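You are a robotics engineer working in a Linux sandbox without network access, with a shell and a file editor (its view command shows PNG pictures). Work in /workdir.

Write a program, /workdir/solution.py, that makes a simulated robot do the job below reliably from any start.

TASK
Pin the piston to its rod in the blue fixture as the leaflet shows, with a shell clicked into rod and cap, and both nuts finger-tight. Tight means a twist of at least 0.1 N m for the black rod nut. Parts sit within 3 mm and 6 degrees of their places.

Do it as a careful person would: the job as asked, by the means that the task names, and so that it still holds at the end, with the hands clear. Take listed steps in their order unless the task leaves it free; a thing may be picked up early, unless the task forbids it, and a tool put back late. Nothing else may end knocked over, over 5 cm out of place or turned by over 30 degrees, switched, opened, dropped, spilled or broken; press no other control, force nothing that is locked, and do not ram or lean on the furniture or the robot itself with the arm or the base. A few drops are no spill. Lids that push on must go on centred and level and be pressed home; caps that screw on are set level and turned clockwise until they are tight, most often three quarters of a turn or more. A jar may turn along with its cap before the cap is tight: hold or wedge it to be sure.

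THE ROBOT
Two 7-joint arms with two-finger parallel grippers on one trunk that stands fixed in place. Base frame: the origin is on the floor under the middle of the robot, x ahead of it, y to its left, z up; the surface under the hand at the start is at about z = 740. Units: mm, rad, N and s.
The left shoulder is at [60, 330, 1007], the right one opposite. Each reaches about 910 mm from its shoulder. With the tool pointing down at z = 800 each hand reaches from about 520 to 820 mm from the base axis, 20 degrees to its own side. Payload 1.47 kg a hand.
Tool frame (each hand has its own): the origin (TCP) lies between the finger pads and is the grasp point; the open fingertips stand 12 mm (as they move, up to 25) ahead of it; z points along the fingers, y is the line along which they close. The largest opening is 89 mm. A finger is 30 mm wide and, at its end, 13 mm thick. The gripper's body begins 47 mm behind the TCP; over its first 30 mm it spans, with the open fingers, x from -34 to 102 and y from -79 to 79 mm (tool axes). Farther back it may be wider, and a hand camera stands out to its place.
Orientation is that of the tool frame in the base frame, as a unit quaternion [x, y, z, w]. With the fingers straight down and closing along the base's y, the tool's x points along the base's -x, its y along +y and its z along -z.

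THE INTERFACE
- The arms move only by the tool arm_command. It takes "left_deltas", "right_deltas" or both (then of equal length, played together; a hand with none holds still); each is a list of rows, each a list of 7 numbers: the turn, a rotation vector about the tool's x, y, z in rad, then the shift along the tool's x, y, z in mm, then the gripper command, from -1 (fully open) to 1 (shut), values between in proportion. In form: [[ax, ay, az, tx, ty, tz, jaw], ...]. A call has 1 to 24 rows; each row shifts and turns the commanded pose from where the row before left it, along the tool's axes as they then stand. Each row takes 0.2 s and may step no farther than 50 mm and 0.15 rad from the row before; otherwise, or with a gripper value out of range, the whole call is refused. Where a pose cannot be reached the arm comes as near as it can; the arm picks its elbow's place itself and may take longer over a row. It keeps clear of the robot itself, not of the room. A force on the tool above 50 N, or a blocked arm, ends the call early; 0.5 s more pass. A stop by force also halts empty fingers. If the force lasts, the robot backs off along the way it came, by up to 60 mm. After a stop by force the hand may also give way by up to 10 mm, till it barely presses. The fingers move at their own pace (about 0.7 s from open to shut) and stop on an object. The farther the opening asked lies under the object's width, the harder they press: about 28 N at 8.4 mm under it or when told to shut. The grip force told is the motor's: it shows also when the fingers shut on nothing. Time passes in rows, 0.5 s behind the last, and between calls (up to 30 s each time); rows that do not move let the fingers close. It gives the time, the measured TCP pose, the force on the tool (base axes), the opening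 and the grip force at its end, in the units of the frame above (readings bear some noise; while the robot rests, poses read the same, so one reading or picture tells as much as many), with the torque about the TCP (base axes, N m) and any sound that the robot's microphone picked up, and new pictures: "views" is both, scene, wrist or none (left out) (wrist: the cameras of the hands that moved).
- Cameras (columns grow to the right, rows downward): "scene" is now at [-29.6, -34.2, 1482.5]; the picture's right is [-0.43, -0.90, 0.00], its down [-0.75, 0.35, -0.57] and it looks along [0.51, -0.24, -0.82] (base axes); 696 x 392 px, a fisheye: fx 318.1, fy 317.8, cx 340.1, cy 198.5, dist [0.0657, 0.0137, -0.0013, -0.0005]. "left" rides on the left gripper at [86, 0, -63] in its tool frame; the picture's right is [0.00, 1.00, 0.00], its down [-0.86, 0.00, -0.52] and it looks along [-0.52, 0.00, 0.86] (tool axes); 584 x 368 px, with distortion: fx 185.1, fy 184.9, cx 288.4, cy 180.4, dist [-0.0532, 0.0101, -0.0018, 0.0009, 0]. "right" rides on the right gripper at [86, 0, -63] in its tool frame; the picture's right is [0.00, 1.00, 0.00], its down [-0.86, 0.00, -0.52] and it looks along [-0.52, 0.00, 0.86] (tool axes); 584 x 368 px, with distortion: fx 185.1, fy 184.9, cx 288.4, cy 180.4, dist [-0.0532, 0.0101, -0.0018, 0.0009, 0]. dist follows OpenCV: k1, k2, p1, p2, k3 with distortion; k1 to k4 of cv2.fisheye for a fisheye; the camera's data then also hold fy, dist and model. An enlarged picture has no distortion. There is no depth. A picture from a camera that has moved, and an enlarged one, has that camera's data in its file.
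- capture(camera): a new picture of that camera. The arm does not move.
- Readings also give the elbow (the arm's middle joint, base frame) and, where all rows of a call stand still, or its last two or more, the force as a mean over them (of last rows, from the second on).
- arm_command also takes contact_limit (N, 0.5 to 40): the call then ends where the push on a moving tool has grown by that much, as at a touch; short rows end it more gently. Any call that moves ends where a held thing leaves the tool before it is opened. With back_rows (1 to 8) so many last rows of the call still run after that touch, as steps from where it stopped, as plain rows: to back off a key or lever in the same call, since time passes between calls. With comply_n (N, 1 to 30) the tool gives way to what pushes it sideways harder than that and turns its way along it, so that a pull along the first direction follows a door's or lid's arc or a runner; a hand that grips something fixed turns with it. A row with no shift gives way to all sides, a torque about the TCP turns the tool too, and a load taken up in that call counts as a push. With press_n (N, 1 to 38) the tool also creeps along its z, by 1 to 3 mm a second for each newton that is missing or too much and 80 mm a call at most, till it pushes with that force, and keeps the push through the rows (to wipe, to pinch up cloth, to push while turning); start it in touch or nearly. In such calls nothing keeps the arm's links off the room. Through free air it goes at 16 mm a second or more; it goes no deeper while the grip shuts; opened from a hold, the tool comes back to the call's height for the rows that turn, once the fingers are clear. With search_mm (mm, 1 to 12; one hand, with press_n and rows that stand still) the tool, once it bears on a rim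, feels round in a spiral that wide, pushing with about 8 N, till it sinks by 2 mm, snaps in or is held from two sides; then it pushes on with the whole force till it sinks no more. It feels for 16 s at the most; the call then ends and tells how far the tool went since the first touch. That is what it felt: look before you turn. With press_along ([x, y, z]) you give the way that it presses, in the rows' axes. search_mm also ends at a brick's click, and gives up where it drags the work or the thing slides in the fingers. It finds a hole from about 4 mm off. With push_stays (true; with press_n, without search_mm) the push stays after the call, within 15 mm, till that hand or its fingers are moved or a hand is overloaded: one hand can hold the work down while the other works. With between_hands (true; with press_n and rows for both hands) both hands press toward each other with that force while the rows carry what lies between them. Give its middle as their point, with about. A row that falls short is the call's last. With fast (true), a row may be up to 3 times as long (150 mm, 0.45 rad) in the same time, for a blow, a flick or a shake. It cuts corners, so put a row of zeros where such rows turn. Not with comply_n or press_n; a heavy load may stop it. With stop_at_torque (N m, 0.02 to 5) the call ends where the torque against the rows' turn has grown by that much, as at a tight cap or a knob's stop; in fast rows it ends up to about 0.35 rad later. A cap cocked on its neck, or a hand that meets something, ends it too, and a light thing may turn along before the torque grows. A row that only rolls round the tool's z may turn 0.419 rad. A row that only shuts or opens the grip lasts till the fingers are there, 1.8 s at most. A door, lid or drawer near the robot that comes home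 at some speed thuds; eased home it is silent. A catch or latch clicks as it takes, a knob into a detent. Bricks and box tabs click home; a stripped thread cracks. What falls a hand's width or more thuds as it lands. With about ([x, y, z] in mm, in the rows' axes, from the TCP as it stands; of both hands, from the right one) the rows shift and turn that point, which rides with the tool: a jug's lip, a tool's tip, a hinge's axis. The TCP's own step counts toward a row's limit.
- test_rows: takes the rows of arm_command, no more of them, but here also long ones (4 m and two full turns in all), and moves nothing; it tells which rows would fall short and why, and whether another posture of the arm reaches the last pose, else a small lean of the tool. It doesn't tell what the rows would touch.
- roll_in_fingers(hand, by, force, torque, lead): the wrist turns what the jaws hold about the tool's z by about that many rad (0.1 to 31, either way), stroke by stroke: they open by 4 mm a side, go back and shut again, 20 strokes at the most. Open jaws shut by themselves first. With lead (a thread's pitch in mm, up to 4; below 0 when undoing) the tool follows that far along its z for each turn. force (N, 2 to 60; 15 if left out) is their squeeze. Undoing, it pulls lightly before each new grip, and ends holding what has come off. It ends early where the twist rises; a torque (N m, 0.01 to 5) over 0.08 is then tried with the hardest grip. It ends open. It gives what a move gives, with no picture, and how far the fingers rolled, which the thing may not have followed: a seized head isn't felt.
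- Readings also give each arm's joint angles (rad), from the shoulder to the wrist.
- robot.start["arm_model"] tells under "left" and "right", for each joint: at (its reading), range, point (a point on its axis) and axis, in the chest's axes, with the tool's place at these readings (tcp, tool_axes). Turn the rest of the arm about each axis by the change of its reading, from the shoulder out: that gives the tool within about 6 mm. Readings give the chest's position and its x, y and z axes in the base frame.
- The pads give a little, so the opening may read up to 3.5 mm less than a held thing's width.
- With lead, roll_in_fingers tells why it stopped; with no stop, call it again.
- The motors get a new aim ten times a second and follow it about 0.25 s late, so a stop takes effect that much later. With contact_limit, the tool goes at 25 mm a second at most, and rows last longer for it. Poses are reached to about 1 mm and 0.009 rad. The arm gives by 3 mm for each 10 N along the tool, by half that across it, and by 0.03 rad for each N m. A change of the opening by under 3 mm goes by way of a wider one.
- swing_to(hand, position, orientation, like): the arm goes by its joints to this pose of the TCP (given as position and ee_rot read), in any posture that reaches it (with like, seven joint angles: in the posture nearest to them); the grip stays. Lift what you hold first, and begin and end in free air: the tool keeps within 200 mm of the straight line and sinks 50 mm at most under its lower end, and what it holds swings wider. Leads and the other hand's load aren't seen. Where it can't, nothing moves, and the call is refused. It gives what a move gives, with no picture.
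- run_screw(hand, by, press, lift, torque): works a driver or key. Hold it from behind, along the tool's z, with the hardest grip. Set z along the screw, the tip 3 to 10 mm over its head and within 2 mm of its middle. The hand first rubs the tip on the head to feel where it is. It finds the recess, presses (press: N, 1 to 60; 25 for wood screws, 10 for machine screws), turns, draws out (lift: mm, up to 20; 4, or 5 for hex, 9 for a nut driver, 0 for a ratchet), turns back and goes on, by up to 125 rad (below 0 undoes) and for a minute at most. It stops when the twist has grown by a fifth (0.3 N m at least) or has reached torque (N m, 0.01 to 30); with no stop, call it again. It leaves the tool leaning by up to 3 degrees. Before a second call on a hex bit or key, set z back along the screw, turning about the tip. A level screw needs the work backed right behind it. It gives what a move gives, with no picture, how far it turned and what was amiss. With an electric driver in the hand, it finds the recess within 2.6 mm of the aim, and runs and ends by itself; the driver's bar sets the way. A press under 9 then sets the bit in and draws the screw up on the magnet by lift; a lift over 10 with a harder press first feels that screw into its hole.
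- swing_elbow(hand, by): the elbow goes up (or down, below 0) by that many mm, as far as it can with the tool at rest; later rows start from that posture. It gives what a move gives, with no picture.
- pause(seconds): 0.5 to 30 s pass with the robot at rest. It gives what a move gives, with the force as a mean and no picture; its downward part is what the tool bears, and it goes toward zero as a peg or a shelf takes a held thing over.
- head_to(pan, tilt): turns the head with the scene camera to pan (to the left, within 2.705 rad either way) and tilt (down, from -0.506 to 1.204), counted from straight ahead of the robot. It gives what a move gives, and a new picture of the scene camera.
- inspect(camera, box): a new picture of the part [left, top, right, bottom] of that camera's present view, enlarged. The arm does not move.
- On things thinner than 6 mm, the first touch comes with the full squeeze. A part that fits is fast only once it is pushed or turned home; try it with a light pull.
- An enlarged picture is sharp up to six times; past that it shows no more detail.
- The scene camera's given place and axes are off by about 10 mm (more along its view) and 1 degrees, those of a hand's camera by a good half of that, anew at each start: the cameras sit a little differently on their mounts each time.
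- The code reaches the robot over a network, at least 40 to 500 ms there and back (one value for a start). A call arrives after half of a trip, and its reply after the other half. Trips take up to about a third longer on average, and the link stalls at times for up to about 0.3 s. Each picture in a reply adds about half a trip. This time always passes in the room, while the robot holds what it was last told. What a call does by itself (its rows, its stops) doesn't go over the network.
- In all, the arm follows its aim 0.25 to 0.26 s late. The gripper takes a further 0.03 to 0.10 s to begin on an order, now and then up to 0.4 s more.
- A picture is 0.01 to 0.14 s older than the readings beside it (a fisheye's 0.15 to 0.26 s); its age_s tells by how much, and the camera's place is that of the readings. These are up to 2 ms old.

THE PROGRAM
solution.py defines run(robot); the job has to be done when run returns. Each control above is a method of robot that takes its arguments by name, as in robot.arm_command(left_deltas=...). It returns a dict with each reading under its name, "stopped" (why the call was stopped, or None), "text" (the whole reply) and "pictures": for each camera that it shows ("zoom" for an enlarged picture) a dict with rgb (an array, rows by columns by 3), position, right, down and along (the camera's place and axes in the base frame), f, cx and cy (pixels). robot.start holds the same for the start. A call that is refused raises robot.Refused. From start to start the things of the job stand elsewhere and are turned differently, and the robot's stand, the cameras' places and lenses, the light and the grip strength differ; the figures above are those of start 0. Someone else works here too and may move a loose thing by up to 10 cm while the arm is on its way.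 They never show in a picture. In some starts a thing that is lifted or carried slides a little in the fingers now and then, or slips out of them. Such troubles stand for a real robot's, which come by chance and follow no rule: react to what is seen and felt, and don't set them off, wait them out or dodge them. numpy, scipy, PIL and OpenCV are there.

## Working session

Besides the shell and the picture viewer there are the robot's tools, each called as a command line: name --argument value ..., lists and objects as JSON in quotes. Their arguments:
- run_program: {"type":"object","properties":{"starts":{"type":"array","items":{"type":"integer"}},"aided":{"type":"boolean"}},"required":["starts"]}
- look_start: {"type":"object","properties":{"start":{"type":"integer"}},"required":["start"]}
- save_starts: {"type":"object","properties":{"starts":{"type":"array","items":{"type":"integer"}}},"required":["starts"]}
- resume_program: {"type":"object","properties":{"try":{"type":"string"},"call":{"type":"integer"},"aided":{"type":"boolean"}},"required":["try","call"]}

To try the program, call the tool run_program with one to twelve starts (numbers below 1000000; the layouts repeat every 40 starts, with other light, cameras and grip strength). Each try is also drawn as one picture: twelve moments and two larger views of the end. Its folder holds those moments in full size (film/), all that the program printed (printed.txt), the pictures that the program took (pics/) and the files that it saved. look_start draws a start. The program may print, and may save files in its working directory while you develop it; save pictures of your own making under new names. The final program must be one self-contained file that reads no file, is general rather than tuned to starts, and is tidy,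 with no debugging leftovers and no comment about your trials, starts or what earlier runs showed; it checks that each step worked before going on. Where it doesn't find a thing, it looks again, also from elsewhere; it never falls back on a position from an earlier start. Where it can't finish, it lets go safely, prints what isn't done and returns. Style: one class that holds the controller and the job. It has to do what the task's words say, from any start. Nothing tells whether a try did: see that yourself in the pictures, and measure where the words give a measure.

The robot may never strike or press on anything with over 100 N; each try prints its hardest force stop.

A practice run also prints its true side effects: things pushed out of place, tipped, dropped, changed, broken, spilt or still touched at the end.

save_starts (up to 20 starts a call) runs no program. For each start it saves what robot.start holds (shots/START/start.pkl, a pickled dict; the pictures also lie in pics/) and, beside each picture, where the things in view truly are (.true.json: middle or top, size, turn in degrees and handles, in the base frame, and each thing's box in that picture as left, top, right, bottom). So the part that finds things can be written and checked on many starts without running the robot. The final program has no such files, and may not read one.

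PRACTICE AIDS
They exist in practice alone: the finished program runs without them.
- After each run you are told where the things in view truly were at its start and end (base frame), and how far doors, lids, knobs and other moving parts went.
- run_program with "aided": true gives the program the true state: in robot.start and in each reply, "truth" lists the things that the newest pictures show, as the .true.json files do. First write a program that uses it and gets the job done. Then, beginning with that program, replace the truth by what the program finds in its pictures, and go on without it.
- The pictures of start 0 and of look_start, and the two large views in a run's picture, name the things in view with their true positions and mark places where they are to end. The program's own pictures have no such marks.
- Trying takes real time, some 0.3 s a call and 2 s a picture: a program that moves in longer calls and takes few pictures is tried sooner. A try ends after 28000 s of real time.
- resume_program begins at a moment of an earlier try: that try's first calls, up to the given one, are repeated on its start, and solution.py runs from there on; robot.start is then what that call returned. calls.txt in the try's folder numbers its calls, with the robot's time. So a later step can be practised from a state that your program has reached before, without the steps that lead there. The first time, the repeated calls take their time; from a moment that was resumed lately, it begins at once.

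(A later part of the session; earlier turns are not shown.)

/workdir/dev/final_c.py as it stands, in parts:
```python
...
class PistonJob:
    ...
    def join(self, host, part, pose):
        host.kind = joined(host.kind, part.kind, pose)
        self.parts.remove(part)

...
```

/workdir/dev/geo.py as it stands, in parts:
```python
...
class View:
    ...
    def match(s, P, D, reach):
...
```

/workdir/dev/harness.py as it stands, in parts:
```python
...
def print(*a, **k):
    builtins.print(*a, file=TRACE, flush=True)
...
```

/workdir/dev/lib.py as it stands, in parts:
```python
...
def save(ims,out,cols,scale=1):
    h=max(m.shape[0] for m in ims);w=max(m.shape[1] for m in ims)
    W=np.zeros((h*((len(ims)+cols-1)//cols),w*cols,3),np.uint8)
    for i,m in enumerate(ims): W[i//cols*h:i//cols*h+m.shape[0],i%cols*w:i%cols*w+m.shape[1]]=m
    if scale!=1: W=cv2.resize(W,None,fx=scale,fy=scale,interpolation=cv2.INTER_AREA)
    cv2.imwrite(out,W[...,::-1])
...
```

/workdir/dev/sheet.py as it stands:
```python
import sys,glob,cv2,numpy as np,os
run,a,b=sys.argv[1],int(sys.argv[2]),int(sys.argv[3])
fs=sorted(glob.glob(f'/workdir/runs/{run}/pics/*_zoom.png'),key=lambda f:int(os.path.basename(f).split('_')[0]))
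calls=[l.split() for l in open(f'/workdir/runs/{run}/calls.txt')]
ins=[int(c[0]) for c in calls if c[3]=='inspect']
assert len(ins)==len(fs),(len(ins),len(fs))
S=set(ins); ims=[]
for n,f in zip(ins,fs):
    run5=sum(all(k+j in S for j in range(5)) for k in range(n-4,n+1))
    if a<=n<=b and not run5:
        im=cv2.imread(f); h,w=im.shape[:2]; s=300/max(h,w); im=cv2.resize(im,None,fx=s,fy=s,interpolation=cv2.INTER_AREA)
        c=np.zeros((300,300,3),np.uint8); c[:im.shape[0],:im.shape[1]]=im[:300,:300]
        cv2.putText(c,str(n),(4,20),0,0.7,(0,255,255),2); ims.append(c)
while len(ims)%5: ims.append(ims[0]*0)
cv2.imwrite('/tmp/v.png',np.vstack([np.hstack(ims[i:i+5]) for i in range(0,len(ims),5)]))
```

resume_program --try "043_start157" --call 922 --aided true

```text
start 157: the program ran to its end; ended at 1357 s after 25 calls; force stops 0; side effects: none; picture: runs/044_start157/film.png
truly, at the start (base frame, mm): piston middle [485.0, -283.0, 765.0], turned -103.0 degrees; connecting rod middle [645.0, -157.0, 750.0], turned -96.0 degrees; piston pin middle [510.0, -372.0, 767.0], turned -90.0 degrees; rod cap middle [497.0, -161.0, 754.0], turned 58.0 degrees; bearing shell middle [515.0, -44.0, 750.0], turned -85.0 degrees; bearing shell middle [410.0, -152.0, 750.0], turned -86.0 degrees; black rod nut middle [709.0, -80.0, 745.0], turned -3.0 degrees; black rod nut middle [692.0, -406.0, 745.0], turned -81.0 degrees; air line plug middle [400.0, 28.0, 746.0], turned 90.0 degrees; air line plug middle [440.0, 28.0, 746.0], turned 90.0 degrees; air line plug middle [480.0, 28.0, 746.0], turned 90.0 degrees; air line plug middle [520.0, 28.0, 746.0], turned 90.0 degrees; air line plug middle [560.0, 28.0, 746.0], turned 90.0 degrees
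truly, at the end (base frame, mm): piston middle [649.0, -271.0, 769.0], turned -90.0 degrees; connecting rod middle [650.0, -272.0, 847.0], turned -90.0 degrees; piston pin middle [462.0, -202.0, 749.0], turned -85.0 degrees; rod cap middle [516.0, -285.0, 754.0], turned -163.0 degrees; bearing shell middle [516.0, -285.0, 758.0], turned 17.0 degrees; bearing shell middle [650.0, -272.0, 883.0], turned -91.0 degrees; black rod nut middle [523.0, -237.0, 748.0], turned 55.0 degrees; black rod nut middle [650.0, -304.0, 930.0], turned 149.0 degrees; piston and rod leaflet middle [877.0, -256.0, 953.0], turned -90.0 degrees; valve bridge middle [515.0, 530.0, 748.0], turned -86.0 degrees; valve bridge middle [515.0, 580.0, 748.0], turned -94.0 degrees
start 1322.1 pos [635.8, -368.1, 958.0] F [-0.9, 1.1, 0.7] T [0.0, 0.02, 0.02] gap 24.2 grip 0.0 j7 -2.812 None | ['stops so far: 2']
roll 0.2 1324.5 pos [635.8, -368.1, 958.1] F [-0.6, -0.5, -0.2] T [0.03, -0.03, 0.06] gap 0.0 grip 18.5 j7 -2.812 the jaws are shut, and hold nothing | ['stops so far: 2', 'fingers rolled: 0.0', 'strokes: 0', 'stopped: the jaws are shut, and hold nothing']
roll 0.2 1327.8 pos [635.8, -368.1, 958.1] F [1.0, 0.2, 0.5] T [-0.02, -0.01, 0.0] gap 0.2 grip 18.3 j7 -2.812 the jaws are shut, and hold nothing | ['stops so far: 2', 'fingers rolled: 0.0', 'strokes: 0', 'stopped: the jaws are shut, and hold nothing']
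roll 0.15 1331.4 pos [635.8, -368.1, 958.1] F [-0.2, 0.0, 0.6] T [0.0, -0.01, -0.02] gap 0.0 grip 18.8 j7 -2.812 the jaws are shut, and hold nothing | ['stops so far: 2', 'fingers rolled: 0.0', 'strokes: 0', 'stopped: the jaws are shut, and hold nothing']
roll 0.12 1334.8 pos [635.8, -368.1, 958.1] F [0.2, 0.6, -0.2] T [0.01, -0.02, 0.01] gap 0.3 grip 18.3 j7 -2.812 the jaws are shut, and hold nothing | ['stops so far: 2', 'fingers rolled: 0.0', 'strokes: 0', 'stopped: the jaws are shut, and hold nothing']
roll 0.2 1338.1 pos [635.8, -368.1, 958.1] F [0.1, -0.2, 0.4] T [0.02, -0.03, -0.05] gap 0.1 grip 18.6 j7 -2.812 the jaws are shut, and hold nothing | ['stops so far: 2', 'fingers rolled: 0.0', 'strokes: 0', 'stopped: the jaws are shut, and hold nothing']
shut 1340.1 pos [635.5, -369.0, 957.0] F [0.2, 0.8, -0.6] T [-0.04, 0.01, 0.01] gap 0.0 grip 18.9 j7 -2.813 None | ['stops so far: 2']
0 [-0.04, 0.03, 0.02] 0.0 19.1 -2.763
1 [-0.01, -0.04, 0.01] 0.0 18.5 -2.714
2 [-0.02, 0.02, -0.01] 0.0 19.0 -2.665
3 [-0.01, -0.04, -0.03] 0.0 18.9 -2.62
4 [-0.02, 0.0, -0.01] 0.0 18.8 -2.574
5 [0.0, -0.01, -0.01] 0.0 19.0 -2.519
6 [-0.02, 0.01, 0.02] 0.0 19.0 -2.477
7 [-0.01, -0.02, -0.03] 0.0 18.7 -2.429
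8 [0.0, -0.03, 0.01] 0.0 18.7 -2.377
9 [0.02, 0.02, 0.03] 0.0 19.1 -2.328
10 [0.02, -0.02, 0.01] 0.0 18.8 -2.283
11 [-0.01, -0.02, -0.03] 0.0 18.1 -2.232
12 [0.02, 0.02, 0.0] 0.0 18.6 -2.182
13 [0.0, -0.05, 0.02] 0.0 19.0 -2.136
```

```bash
cd /workdir && cp dev/final_c.py solution.py; ls -d runs/*/ | cut -d_ -f1 | sort | uniq -c | tail -14 | tr '\n' ' '; echo; grep -h -i "roll" runs/041_start136/trace.txt | cut -c1-400 | head -12; cat dev/harness.py | head -90
```

```text
      4 runs/031       3 runs/032      12 runs/033      12 runs/034      12 runs/035      12 runs/036       1 runs/037       4 runs/038      12 runs/039      12 runs/040      10 runs/041      12 runs/042      12 runs/043       1 runs/044 
['stopped', 'text', 'time', 'left_position', 'left_ee_rot', 'left_force', 'left_mean force', 'left_torque', 'left_finger_gap', 'left_gripper_force', 'left_joint angles', 'left_elbow', 'right_position', 'right_ee_rot', 'right_force', 'right_mean force', 'right_torque', 'right_finger_gap', 'right_gripper_force', 'right_joint angles', 'right_elbow', 'chest position', 'chest axes', 'head pan, tilt', '
  [781] t1085 roll_ n0 {'by': 18, 'lead': 1.25, 'torque': 0.2} at [  0.25  30.08 213.99] F[-0.6 -0.3  0.8] M[ 0.02  0.02 -0.01] gap 21.2  fingers rolled: 17.994 | strokes: 7
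  [783] t1149 roll_ n0 {'by': 18, 'lead': 1.25, 'torque': 0.2} at [  1.45  30.68 209.69] F[-0.1  0.1  0. ] M[ 0.01 -0.02 -0.01] gap 21.3  fingers rolled: 17.994 | strokes: 7
  [785] t1168 roll_ n0 {'by': np.float64(11.261028793125814), 'lead': 1.25, 'torque': 0.2} at [  1.05  30.28 209.79] F[0.  0.1 0.3] M[ 0.01 -0.01 -0.02] gap 20.6  fingers rolled: 1.78 | strokes: 3 | stopped: the twist at the wrist rose to the torque asked for
  [836] t1292 roll_ n0 {'by': 18, 'lead': 1.25, 'torque': 0.2} at [ -0.42 -32.73 214.29] F[ 0.3  0.  -0.1] M[-0.01 -0.01  0.  ] gap 20.9  fingers rolled: 17.994 | strokes: 7
  [838] t1354 roll_ n0 {'by': 18, 'lead': 1.25, 'torque': 0.2} at [ -0.92 -32.52 211.59] F[-0.5 -0.3 -0.4] M[-0.03 -0.02  0.  ] gap 21.3  fingers rolled: 17.994 | strokes: 7
  [840] t1374 roll_ n0 {'by': np.float64(11.26053513350291), 'lead': 1.25, 'torque': 0.2} at [ -0.22 -32.53 208.99] F[ 0.2 -0.5  0.1] M[ 0.    0.02 -0.03] gap 20.5  fingers rolled: 1.885 | strokes: 3 | stopped: the twist at the wrist rose to the torque asked for
  [851] t1400 roll_ n0 {'by': np.float64(4.8953157337667905), 'lead': 1.25, 'torque': 0.2} at [ -0.55  31.37 208.29] F[0.6 0.  0.3] M[ 0.02 -0.01  0.02] gap 22.4  fingers rolled: 0.367 | strokes: 2 | stopped: the twist at the wrist rose to the torque asked for


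# ================================================================ DEV HARNESS
import pickle, time, base64, zlib, traceback
np.set_printoptions(precision=2, suppress=True, linewidth=200)
import builtins
TRACE = open('trace.txt', 'w')
def print(*a, **k):
    builtins.print(*a, file=TRACE, flush=True)
def tell(*a):
    print(*a); builtins.print(*a)
def d6(T):
    w = untwist(T); return np.r_[w[:3], np.degrees(w[3:])]
TRUE_NAMES = {'piston':'piston','connecting rod':'rod','piston pin':'pin','rod cap':'cap','bearing shell':'shell','black rod nut':'nut'}
def desc(T):
    z=T[:3,2]; x=T[:3,0]; return f"t{np.degrees(np.arccos(np.clip(-z[2],-1,1))):.0f}a{np.degrees(np.arctan2(z[1],z[0])) if z[2]>-.999 else np.degrees(np.arctan2(x[1],x[0])):.0f}{'U' if x[2]>-.01 else 'D'}"
class Dev(PistonJob):
    ncall = 0
    log = []
    quiet = False
    def call(self, control, **a):
        t0 = time.process_time()
        try:
            r = super().call(control, **a)
        except self.robot.Refused as e:
            print('   REFUSED', control, e, {k: np.array(v).round(3).tolist() for k, v in a.items() if k in ('position', 'orientation', 'like')}, 'from', self.joints(), self.reading()[:3, 3]); raise
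        self.ncall += 1
        if control == 'roll_in_fingers' and not hasattr(self, 'kk'): self.kk = 1; print(list(r), r['stopped'])
        if 'truth' in r: self.truth = r['truth']
        if control in ('inspect', 'capture'):
            pic = r['pictures']['zoom' if control == 'inspect' else a['camera']]
            self.log.append(dict(n=self.ncall, pic={k: v for k, v in pic.items() if k != 'rgb'}, gap=self.gap(), tag=getattr(self, 'tag', ''), truth=r.get('truth'),
                                 correction=self.correction, bench=self.bench, reading=self.reading(), q=self.joints(),
                                 parts=[(p.name, p.pose, p.in_hand if p is self.held else None, p.place) for p in self.parts]))
            print(f'  [{self.ncall}] {control} {getattr(self, "tag", "")}')
        else:
            rows = a.get('right_deltas') or a.get('left_deltas') or []
            o = {k: v for k, v in a.items() if 'deltas' not in k and k not in ('hand', 'position', 'orientation', 'like')}
            T = self.tool() if self.bench is None else inv(self.bench) @ self.tool()
            extra = ''
            if control == 'swing_to': extra = f"dq {abs(self.joints() - a.get('like', 0)).max():.2f} q {self.joints()}"
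            txt = r.get('text', '')
            notes = [l for l in txt.split('\n') if l and not l.startswith(('time', 'left_', 'right_', 'chest', 'head', 'right joints allow', 'left joints allow'))]
            print(f"  [{self.ncall}] t{r['time']:.0f} {control[:5]} n{len(rows)} {o or ''} at {T[:3, 3]} F{np.array(r['right_force'])} M{np.array(r['right_torque'])} gap {r['right_finger_gap']} {extra} {' | '.join(notes).replace('the force on the tool changed by as much as was asked', 'TOUCH').replace('(right hand)', '')[:500]}")
        return r
    def glide(self, target):
        super().glide(target); print('   glide err', d6(inv(frame(target[:3, 3])) @ self.tool() @ inv(target) @ frame(target[:3, 3])))
    def feel(self, target, limit, step=1.5):
        r = super().feel(target, limit, step)
        if self.held and (r or step < 4): print('>> felt', r, self.held.name, d6(inv(self.bench) @ self.load()))
        return r
    def measure(self, part, spread, *a, **k):
        self.tag = ('wide ' if k.get('reach') else 'hand ' if part is self.held else 'see ') + part.name
        pose = self.load() if part is self.held else part.pose
        r = super().measure(part, spread, *a, **k)
        ref = self.tool() if part is self.held else frame(pose[:3, 3], self.bench[:3, :3])
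        self.log[-1]['fit'] = r.pose; self.log[-1]['part'] = [i for i, p in enumerate(self.parts) if p is part][0]
        print(f'>> {self.tag} share {r.share:.2f} n{r.count} change', d6(inv(ref) @ r.pose @ inv(pose) @ ref), 'at', d6(inv(self.bench) @ r.pose), self.true(part.name))
        return r
    def attempt(self, step):
        label = getattr(step, '__name__', '').strip('<>') + str(8 - len(self.parts) + sum(bool(p.place) for p in self.parts))
        self.label = label
        if self.bench is not None: self.snapshot(label)
        r = super().attempt(step)
        if step == self.get_ready: print('correction', d6(self.correction), 'bench', d6(self.bench))
        if not r: tell('gave up', label)
        return r
    def distrust_grip(self):
        super().distrust_grip()
        if self.bench is not None: self.snapshot(f'trouble{self.ncall}')
    def true(self, name):
        return [(apply(inv(self.bench), t['centre']).round(1).tolist(), t['yaw'], t['tilt']) for t in getattr(self, 'truth', None) or [] if TRUE_NAMES.get(t['name']) == name]
    def survey(self):
        self.tag = 'over'; r = super().survey()
        print('>> survey', ' '.join(p.name + ' MISSING' if p.pose is None else f"{p.name}{apply(inv(self.bench) @ p.pose, p.kind.middle).round()}{'' if p.pose[2, 2] > .9 or p.name == 'rod' else '(TURNED)'}" for p in self.parts if not p.place))
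        return r
    def hunt(self, part, views):
        t0 = time.process_time(); T = super().hunt(part, views)
        pickle.dump(dict(part=part.number, parts=[(p.number, p.name, p.pose, p.place) for p in self.parts], joins=self.joins, bench=self.bench, last=len(self.log), lookouts=list(views), found=T), open(f'hunt_{self.ncall}_{part.number}.pkl', 'wb'))
        print('HUNT', part.name, None if T is None else (apply(inv(self.bench) @ T, part.kind.middle).round(), d6(inv(self.bench) @ T)[3:].round()), f'{time.process_time() - t0:.0f}s')
        return T
    def plan(self, part, *a, **k):
        t0 = time.process_time(); r = super().plan(part, *a, **k)
        print('>> plan', part.name, r and f"cost {r.cost:.1f} {r.grip.name} {desc(r.way[1])} -> {'LAY' + str(d6(inv(self.bench) @ r.laying[-1])) if r.laying is not None else desc(r.put[-2])}", f'{time.process_time() - t0:.1f}s')
        return r
    def sight_fixture(self):
        self.tag = 'fix'; return super().sight_fixture()
    def sight_fingers(self):
        self.tag = 'fingers'; v, r = super().sight_fingers(); print('share', r.share, r.count, d6(inv(v.tool) @ r.pose)); return v, r
    def snapshot(self, label):
```

```bash
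cd /workdir && python3 - <<'E'
import glob,re
for f in sorted(glob.glob('runs/*/trace.txt')):
    if int(f[5:8])<22: continue
    out=[]
    for l in open(f):
        if ' roll_ n0' in l:
            m=re.search(r'rolled: ([-\d.]+) \| strokes: (\d+)(.*)',l)
            if m: out.append(f"{float(m[1]):.1f}/{m[2]}"+('' if not m[3].strip() else 'T' if 'rose to the torque' in m[3] else '{'+m[3][2:90]+'}'))
    s=' '.join(out)
    if out and (len(out)!=7 or '{' in s or any(int(re.match(r'[-\d.]+/(\d+)',o)[1])>7 for o in out)): print(f[5:-10],s[:330])
E
for d in runs/04[023]_start*; do echo -n "$(basename $d | cut -c10-):$(grep -c roll_in $d/calls.txt) "; done; cat dev/t_nut.py; cat dev/t_all.py
```

```text
023_start19 18.0/7 18.0/7 2.3/4T 18.0/7 18.0/7 2.2/4T 4.7/7 5.0/9 2.4/4T
023_start4 18.0/7 18.0/7 1.8/4T 18.0/7 18.0/7 1.9/3T 4.4/10 4.4/10 2.4/7T
027_start26 18.0/7 18.0/7 2.0/3T 18.0/7 18.0/7 2.0/3T 3.5/8T
028_start33 18.0/7 18.0/7 1.9/4T
029_start33 18.0/7 18.0/7 1.9/4T
030_start19 18.0/7 18.0/7 5.4/6T 18.0/7 18.0/7 2.2/4T 4.9/9 5.0/8 5.0/10 5.0/9 1.4/5T
033_start10 18.0/7 18.0/7 6.5/5T
033_start16 18.0/7 18.0/7 2.3/4T 18.0/7 18.0/8 2.3/5T 4.9/11 5.0/6 5.0/5 3.1/5T
033_start17 18.0/7 18.0/7 2.2/4T
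033_start33 18.0/7 18.0/7 4.9/10 6.3/6 5.0/6 1.4/5T 18.0/7 18.0/7 2.0/4T 5.0/5 2.4/8T
033_start6 18.0/7 18.0/7 2.0/3T
034_start12 18.0/7 18.0/7 1.8/4T 18.0/7 18.0/7 8.1/10T 0.4/2T
034_start17 18.0/7 18.0/7 3.0/6T 18.0/7 18.0/7 3.0/7T 4.8/5 2.4/7T
034_start24 18.0/7 10.9/5 5.0/3 4.2/4T 18.0/7 18.0/7 1.9/3T -10.6/6 5.0/3 4.2/4T
034_start27 18.0/7 18.0/7 2.0/3T
034_start3 18.0/7 18.0/7 1.9/4T 18.0/7 18.0/7 5.1/5T 4.4/10 5.0/7 5.0/8 5.0/7 5.0/9 2.6/7T
034_start5 18.0/7 18.0/7 1.8/3T 18.0/7 12.1/6 5.0/3 3.1/4T 0.2/2T
035_start26 18.0/7 18.0/7 2.3/4T 18.0/7 18.0/7 2.0/3T 4.9/3 5.0/7 5.0/3 4.1/7T
035_start30 18.0/7 18.0/7 1.9/3T 18.0/7 18.0/7 1.9/4T 4.1/9T
035_start8 18.0/7 18.0/7 1.9/3T 18.0/7 18.0/7 2.0/3T 4.3/11 5.0/7 2.4/7T
036_start101 18.0/7 18.0/7 1.8/4T 18.0/7 18.0/7 1.9/4T 5.1/11 5.0/6 4.4/10 2.4/7T
039_start116 18.0/7 18.0/7 2.0/4T 18.0/7 18.0/7 2.2/3T 3.4/9T
041_start137 18.0/8 18.0/7 2.4/3T 18.0/7 18.0/7 1.9/3T 0.4/2T 0.2/2T 0.2/2T
041_start139 18.0/7 18.0/7 2.4/3T
041_start141 18.0/7 18.0/7 2.0/4T 18.0/7 18.0/7 2.3/3T 13.3/8 4.1/10 5.1/4T
041_start142 18.0/7 18.0/7 1.9/4T 18.0/7 18.0/7 2.0/4T 5.0/5 5.0/5 5.0/5 5.0/5 5.0/5 5.0/5 5.0/5 5.0/5 5.0/6 -10.8/5 0.2/2T
124:7 125:9 126:8 127:7 128:7 129:7 130:0 131:7 132:7 133:7 134:7 135:7 144:7 145:7 146:7 147:7 148:7 149:7 150:7 151:8 152:7 153:10 154:9 155:7 156:7 157:27 158:7 159:7 160:7 161:7 162:9 163:8 164:7 165:7 166:7 167:7 def run(robot):
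    j = restore(robot, '020_start6/state_lambda5')
    try:
        j.survey()
        nut, rod = j.part('nut'), j.part('rod', True)
        tip = rod.pose @ shift(0, STUD_SPREAD, STUD_LENGTH)
        j.fetch(nut, [tip @ shift(z=25), tip @ shift(z=CAP_HEIGHT - STUD_LENGTH)], 'flats')
        j.locate(rod, (0.7, 0.7, 0.3, 0.3, 0.3, 0.5))
        tip = rod.pose @ shift(0, STUD_SPREAD, STUD_LENGTH)
        for opts, secs in ((dict(search_mm=4), 0.6), (dict(comply_n=1), 3)):
            for dx, dy in ((0, 0), (2.5, 0), (-2.5, 0), (0, 2.5), (0, -2.5), (1.2, 1.2), (-1.2, -1.2)):
                j.glide(j.aim(tip @ shift(dx, dy, 4)))
                j.feel(j.aim(tip @ shift(dx, dy, -8)), 2, step=1)
                try:
                    j.press((0, 0, -1), 4, secs, **opts)
                except robot.Refused as e:
                    break
                print('>> offset', dx, dy, 'at', d6(inv(tip) @ j.load()))
                j.move(shift(z=4 - apply(inv(tip), j.load()[:3, 3])[2]) @ j.aimed, step=4)
            j.measure(nut, IN_HAND)
            j.measure(rod, (0.7, 0.7, 0.3, 0.3, 0.3, 0.5))
    except Exception as e:
        print(traceback.format_exc()); tell(repr(e))
    j.dump()
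TRIES = 5
def run(robot):
    j = Dev(robot); t0 = time.time()
    try: j.work()
    except Exception as e:
        print(traceback.format_exc()); tell(repr(e))
    j.dump(); print('wall', time.time() - t0, 'cpu', time.process_time())
```

```bash
cd /workdir && python3 - <<'E'
import itertools
L=[l.split() for l in open('runs/043_start161/calls.txt')]
out=[]
for k,g in itertools.groupby(L,key=lambda l:l[3]):
    g=list(g); out.append(f"{dict(arm_command='a',inspect='I',swing_to='S').get(k,k[:4])}{len(g)}"+(f"[{g[0][0]}]" if k=='inspect' else ''))
print(' '.join(out))
E
python3 dev/sheet.py 043_start161 60 760; python3 -c "
from PIL import Image
i=Image.open('/tmp/v.png'); print(i.size)
n=i.height//300
o=Image.new('RGB',(3000,200*((n+1)//2)))
for k in range(5*n): o.paste(i.crop((k%5*300,k//5*300,k%5*300+300,k//5*300+200)),(k%10*300,k//10*200))
o.thumbnail((1900,1900)); o.save('/tmp/v161.png')"; sed -n 520,640p src/e_job.py
```

```text
a3 I1[4] a3 I1[8] S6 I1[15] S6 I1[22] S3 I1[26] S3 a1 I1[31] a1 I1[33] a3 I5[37] S3 I1[45] a1 S8 a4 S12 a1 I5[72] S2 a1 I5[80] S2 a1 I5[88] a2 I5[95] a1 S8 a1 I1[110] a7 I1[118] a1 S3 a2 I1[125] a5 S7 a1 I5[139] a2 I5[146] a1 S7 a1 I1[160] a7 I1[168] a1 S12 a1 I1[183] a12 I1[196] a1 S7 a1 I5[206] S9 a3 S10 a1 I5[234] S9 a3 S10 a1 I5[262] S7 a1 I1[275] a3 S7 a1 I1[287] a7 I1[295] a1 S9 I1[306] a9 S6 a1 I1[323] a2 I5[326] a1 S5 a1 I1[338] a7 I1[346] a1 S13 a1 I1[362] a9 S5 I1[377] S6 a1 I5[385] a1 S10 a8 S10 a1 I5[420] a1 S3 I1[429] a7 I1[437] a1 S4 a1 I2[444] a8 I2[454] a5 I1[461] a2 S5 a1 I5[470] a1 S4 I1[480] a7 I1[488] a1 S12 a1 I2[503] a8 I2[513] a5 I1[520] a2 S11 a2 I5[536] a1 S6 a1 I1[549] a9 S15 a2 I5[576] a2 S8 a1 I1[592] a7 I1[600] a1 S7 a1 I1[610] a4 S3 a1 I5[619] a1 S6 a1 I1[632] a7 I1[640] a1 S9 a1 I1[652] a4 S4 a1 I5[662] S9 a4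 S12 a1 I5[693] S9 a4 S12 a1 I5[724] a2 S5 a1 I1[737] a7 I1[745] a1 S7 a1 I2[755] a7 S5 I1[769] S3 a1 I5[774] a1 S4 a1 I1[785] a7 I1[793] a1 S5 a1 I2[801] a7 S1 I1[811] a4 roll1 a1 roll1 a1 roll1 a2 I1[823] S3 a1 I5[828] a1 S3 a1 I1[838] a7 I1[846] a1 S2 a1 I1[851] a5 S3 a1 I5[861] a2 I1[868] a7 I1[876] a1 S1 a3 I5[882] a1 S2 I1[890] a7 I1[898] a1 S4 a1 I2[905] a9 I1[916] a4 roll1 a1 roll1 a1 roll1 a2 I1[928] a2 I1[931] a4 roll1 a2 I1[939] S3
(1500, 2700)
                break
        if not results:
            return None
        pose = max(results, key=lambda result: result.merit).pose
        return pose @ turn(X, -np.degrees(np.arctan2(pose[Z, Y], pose[Z, Z]))) if part.name == 'pin' else pose

    def overlook(self, x, y):
        return any(self.face(apply(self.bench, (x, y, 0)), [(0, tilt, distance)])
                   for distance in (450, 410, 370) for tilt in (15, 5))

    def survey(self):
        """Brings the places of the loose parts up to date, looking from elsewhere while one is missing.

        Gives those that do not lie properly on the table.
        """
        wanted, views = self.loose(seen=False), {}
        for lookout in LOOKOUTS:
            if (wanted or not self.backgrounds) and self.overlook(*lookout):
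                self.set_gap(WIDEST)
                views[lookout] = join_views([self.look(apply(self.bench, tile), margin=0) for tile in TILES])
                for part, hint in self.find_parts(views[lookout], wanted):
                    self.look_closer(part, hint)
                wanted = [part for part in wanted if part.pose is None]
        for part in wanted:
            part.pose = self.hunt(part, views)
        for lookout, view in views.items():
            if lookout not in self.backgrounds:
                self.backgrounds[lookout] = without(view, self.screens(view)[3:])
        self.surveyed = True
        return [part for part in wanted if part.pose is not None]

    def loose(self, seen=True):
        return [part for part in self.parts if not part.place and (part.pose is not None or not seen)]

    def measure(self, part, spread, moves=(np.eye(4),), reach=6):
        """Fits a part from close by; spread tells how far it may be from where it is thought to be.

        Failing that it is sought within reach of where the moves take it, a held part's in the tool's axes.
        """
        held, shape = part is self.held, part.kind.shape
        extent = [self.load()] if held else [part.pose, *(part.pose @ move for move in moves)]
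        view = self.look(np.concatenate([apply(pose, shape.points) for pose in extent]), margin=reach + 2)
        screens, plane = self.screens(view, without=[part]), None if held else np.eye(3)[Z]
        poses = [view.tool @ move @ part.in_hand if held else part.pose @ move for move in moves]
        slid = sorted((slide(view, shape, pose, reach, screens, plane) for pose in poses), key=lambda found: -found[1])
        starts = [(view.tool @ part.in_hand if held else part.pose, spread)]
        starts += [(pose, SLID if held else spread) for pose, _ in slid[:6]]
        results = [fit([view], shape, *start, lambda _: screens, view.tool if held else None,
                       reaches=(2.5, 1.6, 1, 0.6, 0.4)) for start in starts]
        for result in results:
            result.share *= min(1, result.count / (0.4 * results[0].count + 1))
            result.in_hand = inv(view.tool) @ result.pose
        return max(results, key=lambda result: result.share + 0.06 * (result is results[0]))
```

View /tmp/v161.png

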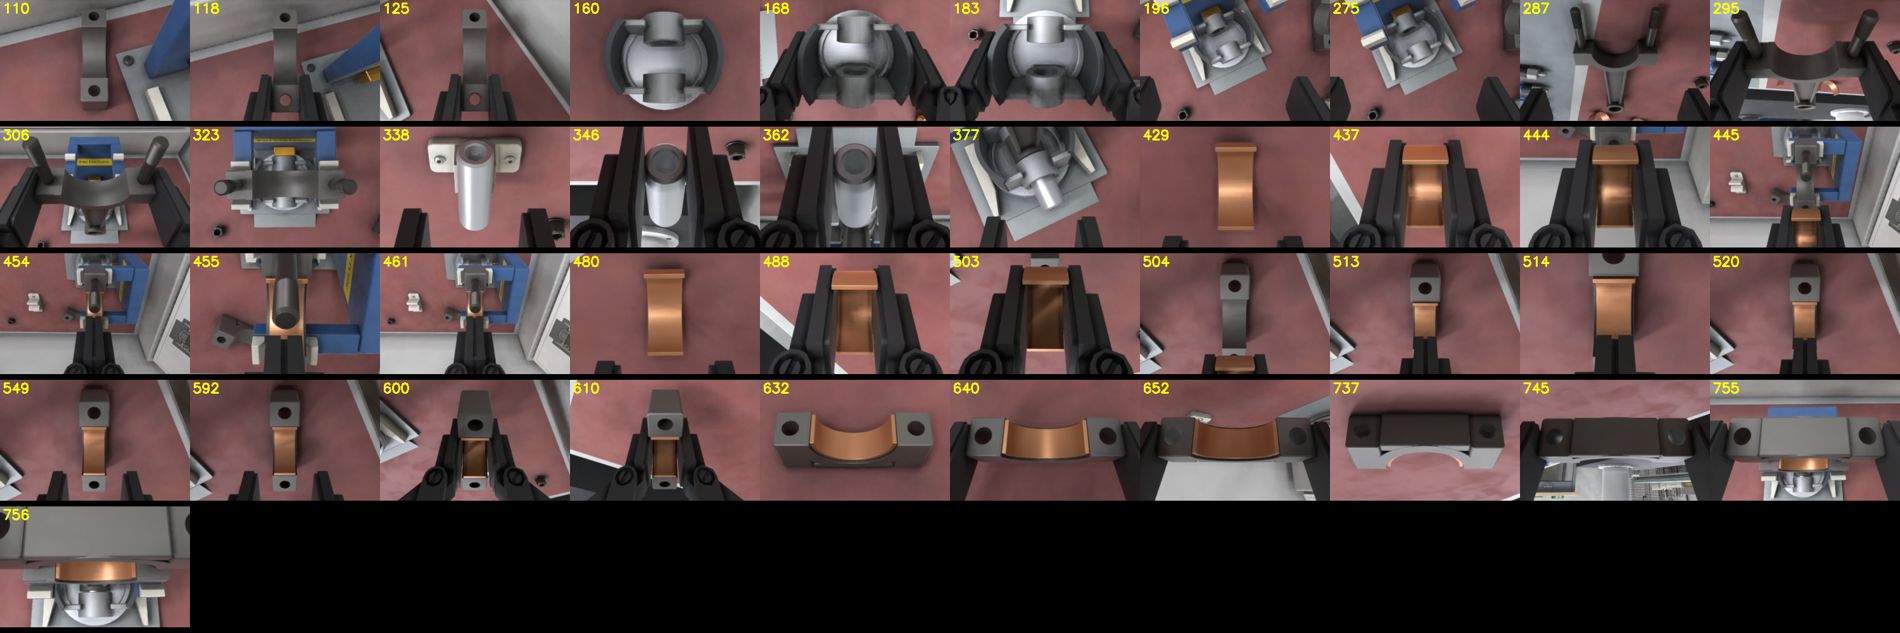

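```bash
cd /workdir && cmp solution.py runs/043_start167/solution.py && cmp solution.py dev/final_c.py && echo same && python3 -m py_compile solution.py && grep -c "^class " solution.py; grep -n "open(\|pickle\|truth\|^import\|^from" solution.py; cat runs/043_start*/printed.txt | sed 's/the [a-z]* has slipped/X has slipped/; s/the [a-z]* is not where it should/X is not where it should/' | sort | uniq -c; grep -l slipped runs/043_start*/printed.txt | wc -l
python3 - <<'E'
from PIL import Image, ImageDraw
import glob
o=Image.new('RGB',(4*440,3*262))
for k,d in enumerate(sorted(glob.glob('/workdir/runs/043_start*'))):
    i=Image.open(d+'/film.png').convert('RGB').crop((642,600,1280,980)); i.thumbnail((440,262)); ImageDraw.Draw(i).text((4,246),d[-3:],fill=(255,0,0)); o.paste(i,((k%4)*440,(k//4)*262))
o.save('/tmp/v.png')
E
```

```text
same
1
7:from functools import lru_cache
8:from types import SimpleNamespace as Record
10:import cv2
11:import numpy as np
12:from numpy.linalg import inv, norm
13:from scipy.spatial.transform import Rotation
     12 The job is done.
     19 Trouble: X has slipped.
      4 Trouble: X is not where it should be.
      5 Trouble: the arm does not reach its aim.
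      3 Trouble: the left nut is not tight.
      1 Trouble: the nut is not where it was set.
6
```

View /tmp/v.png

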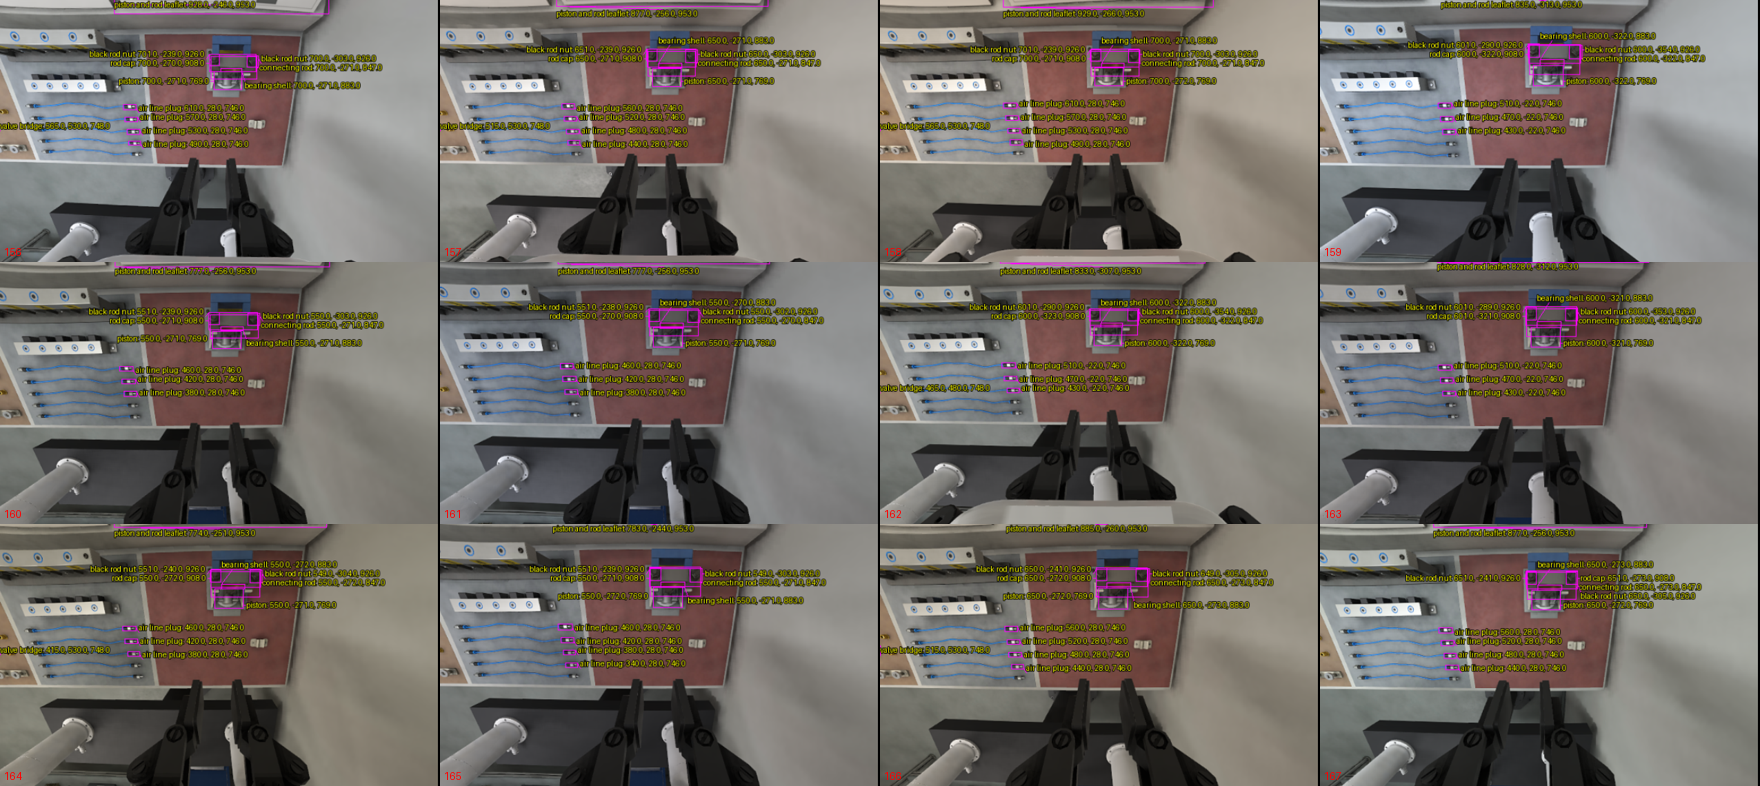

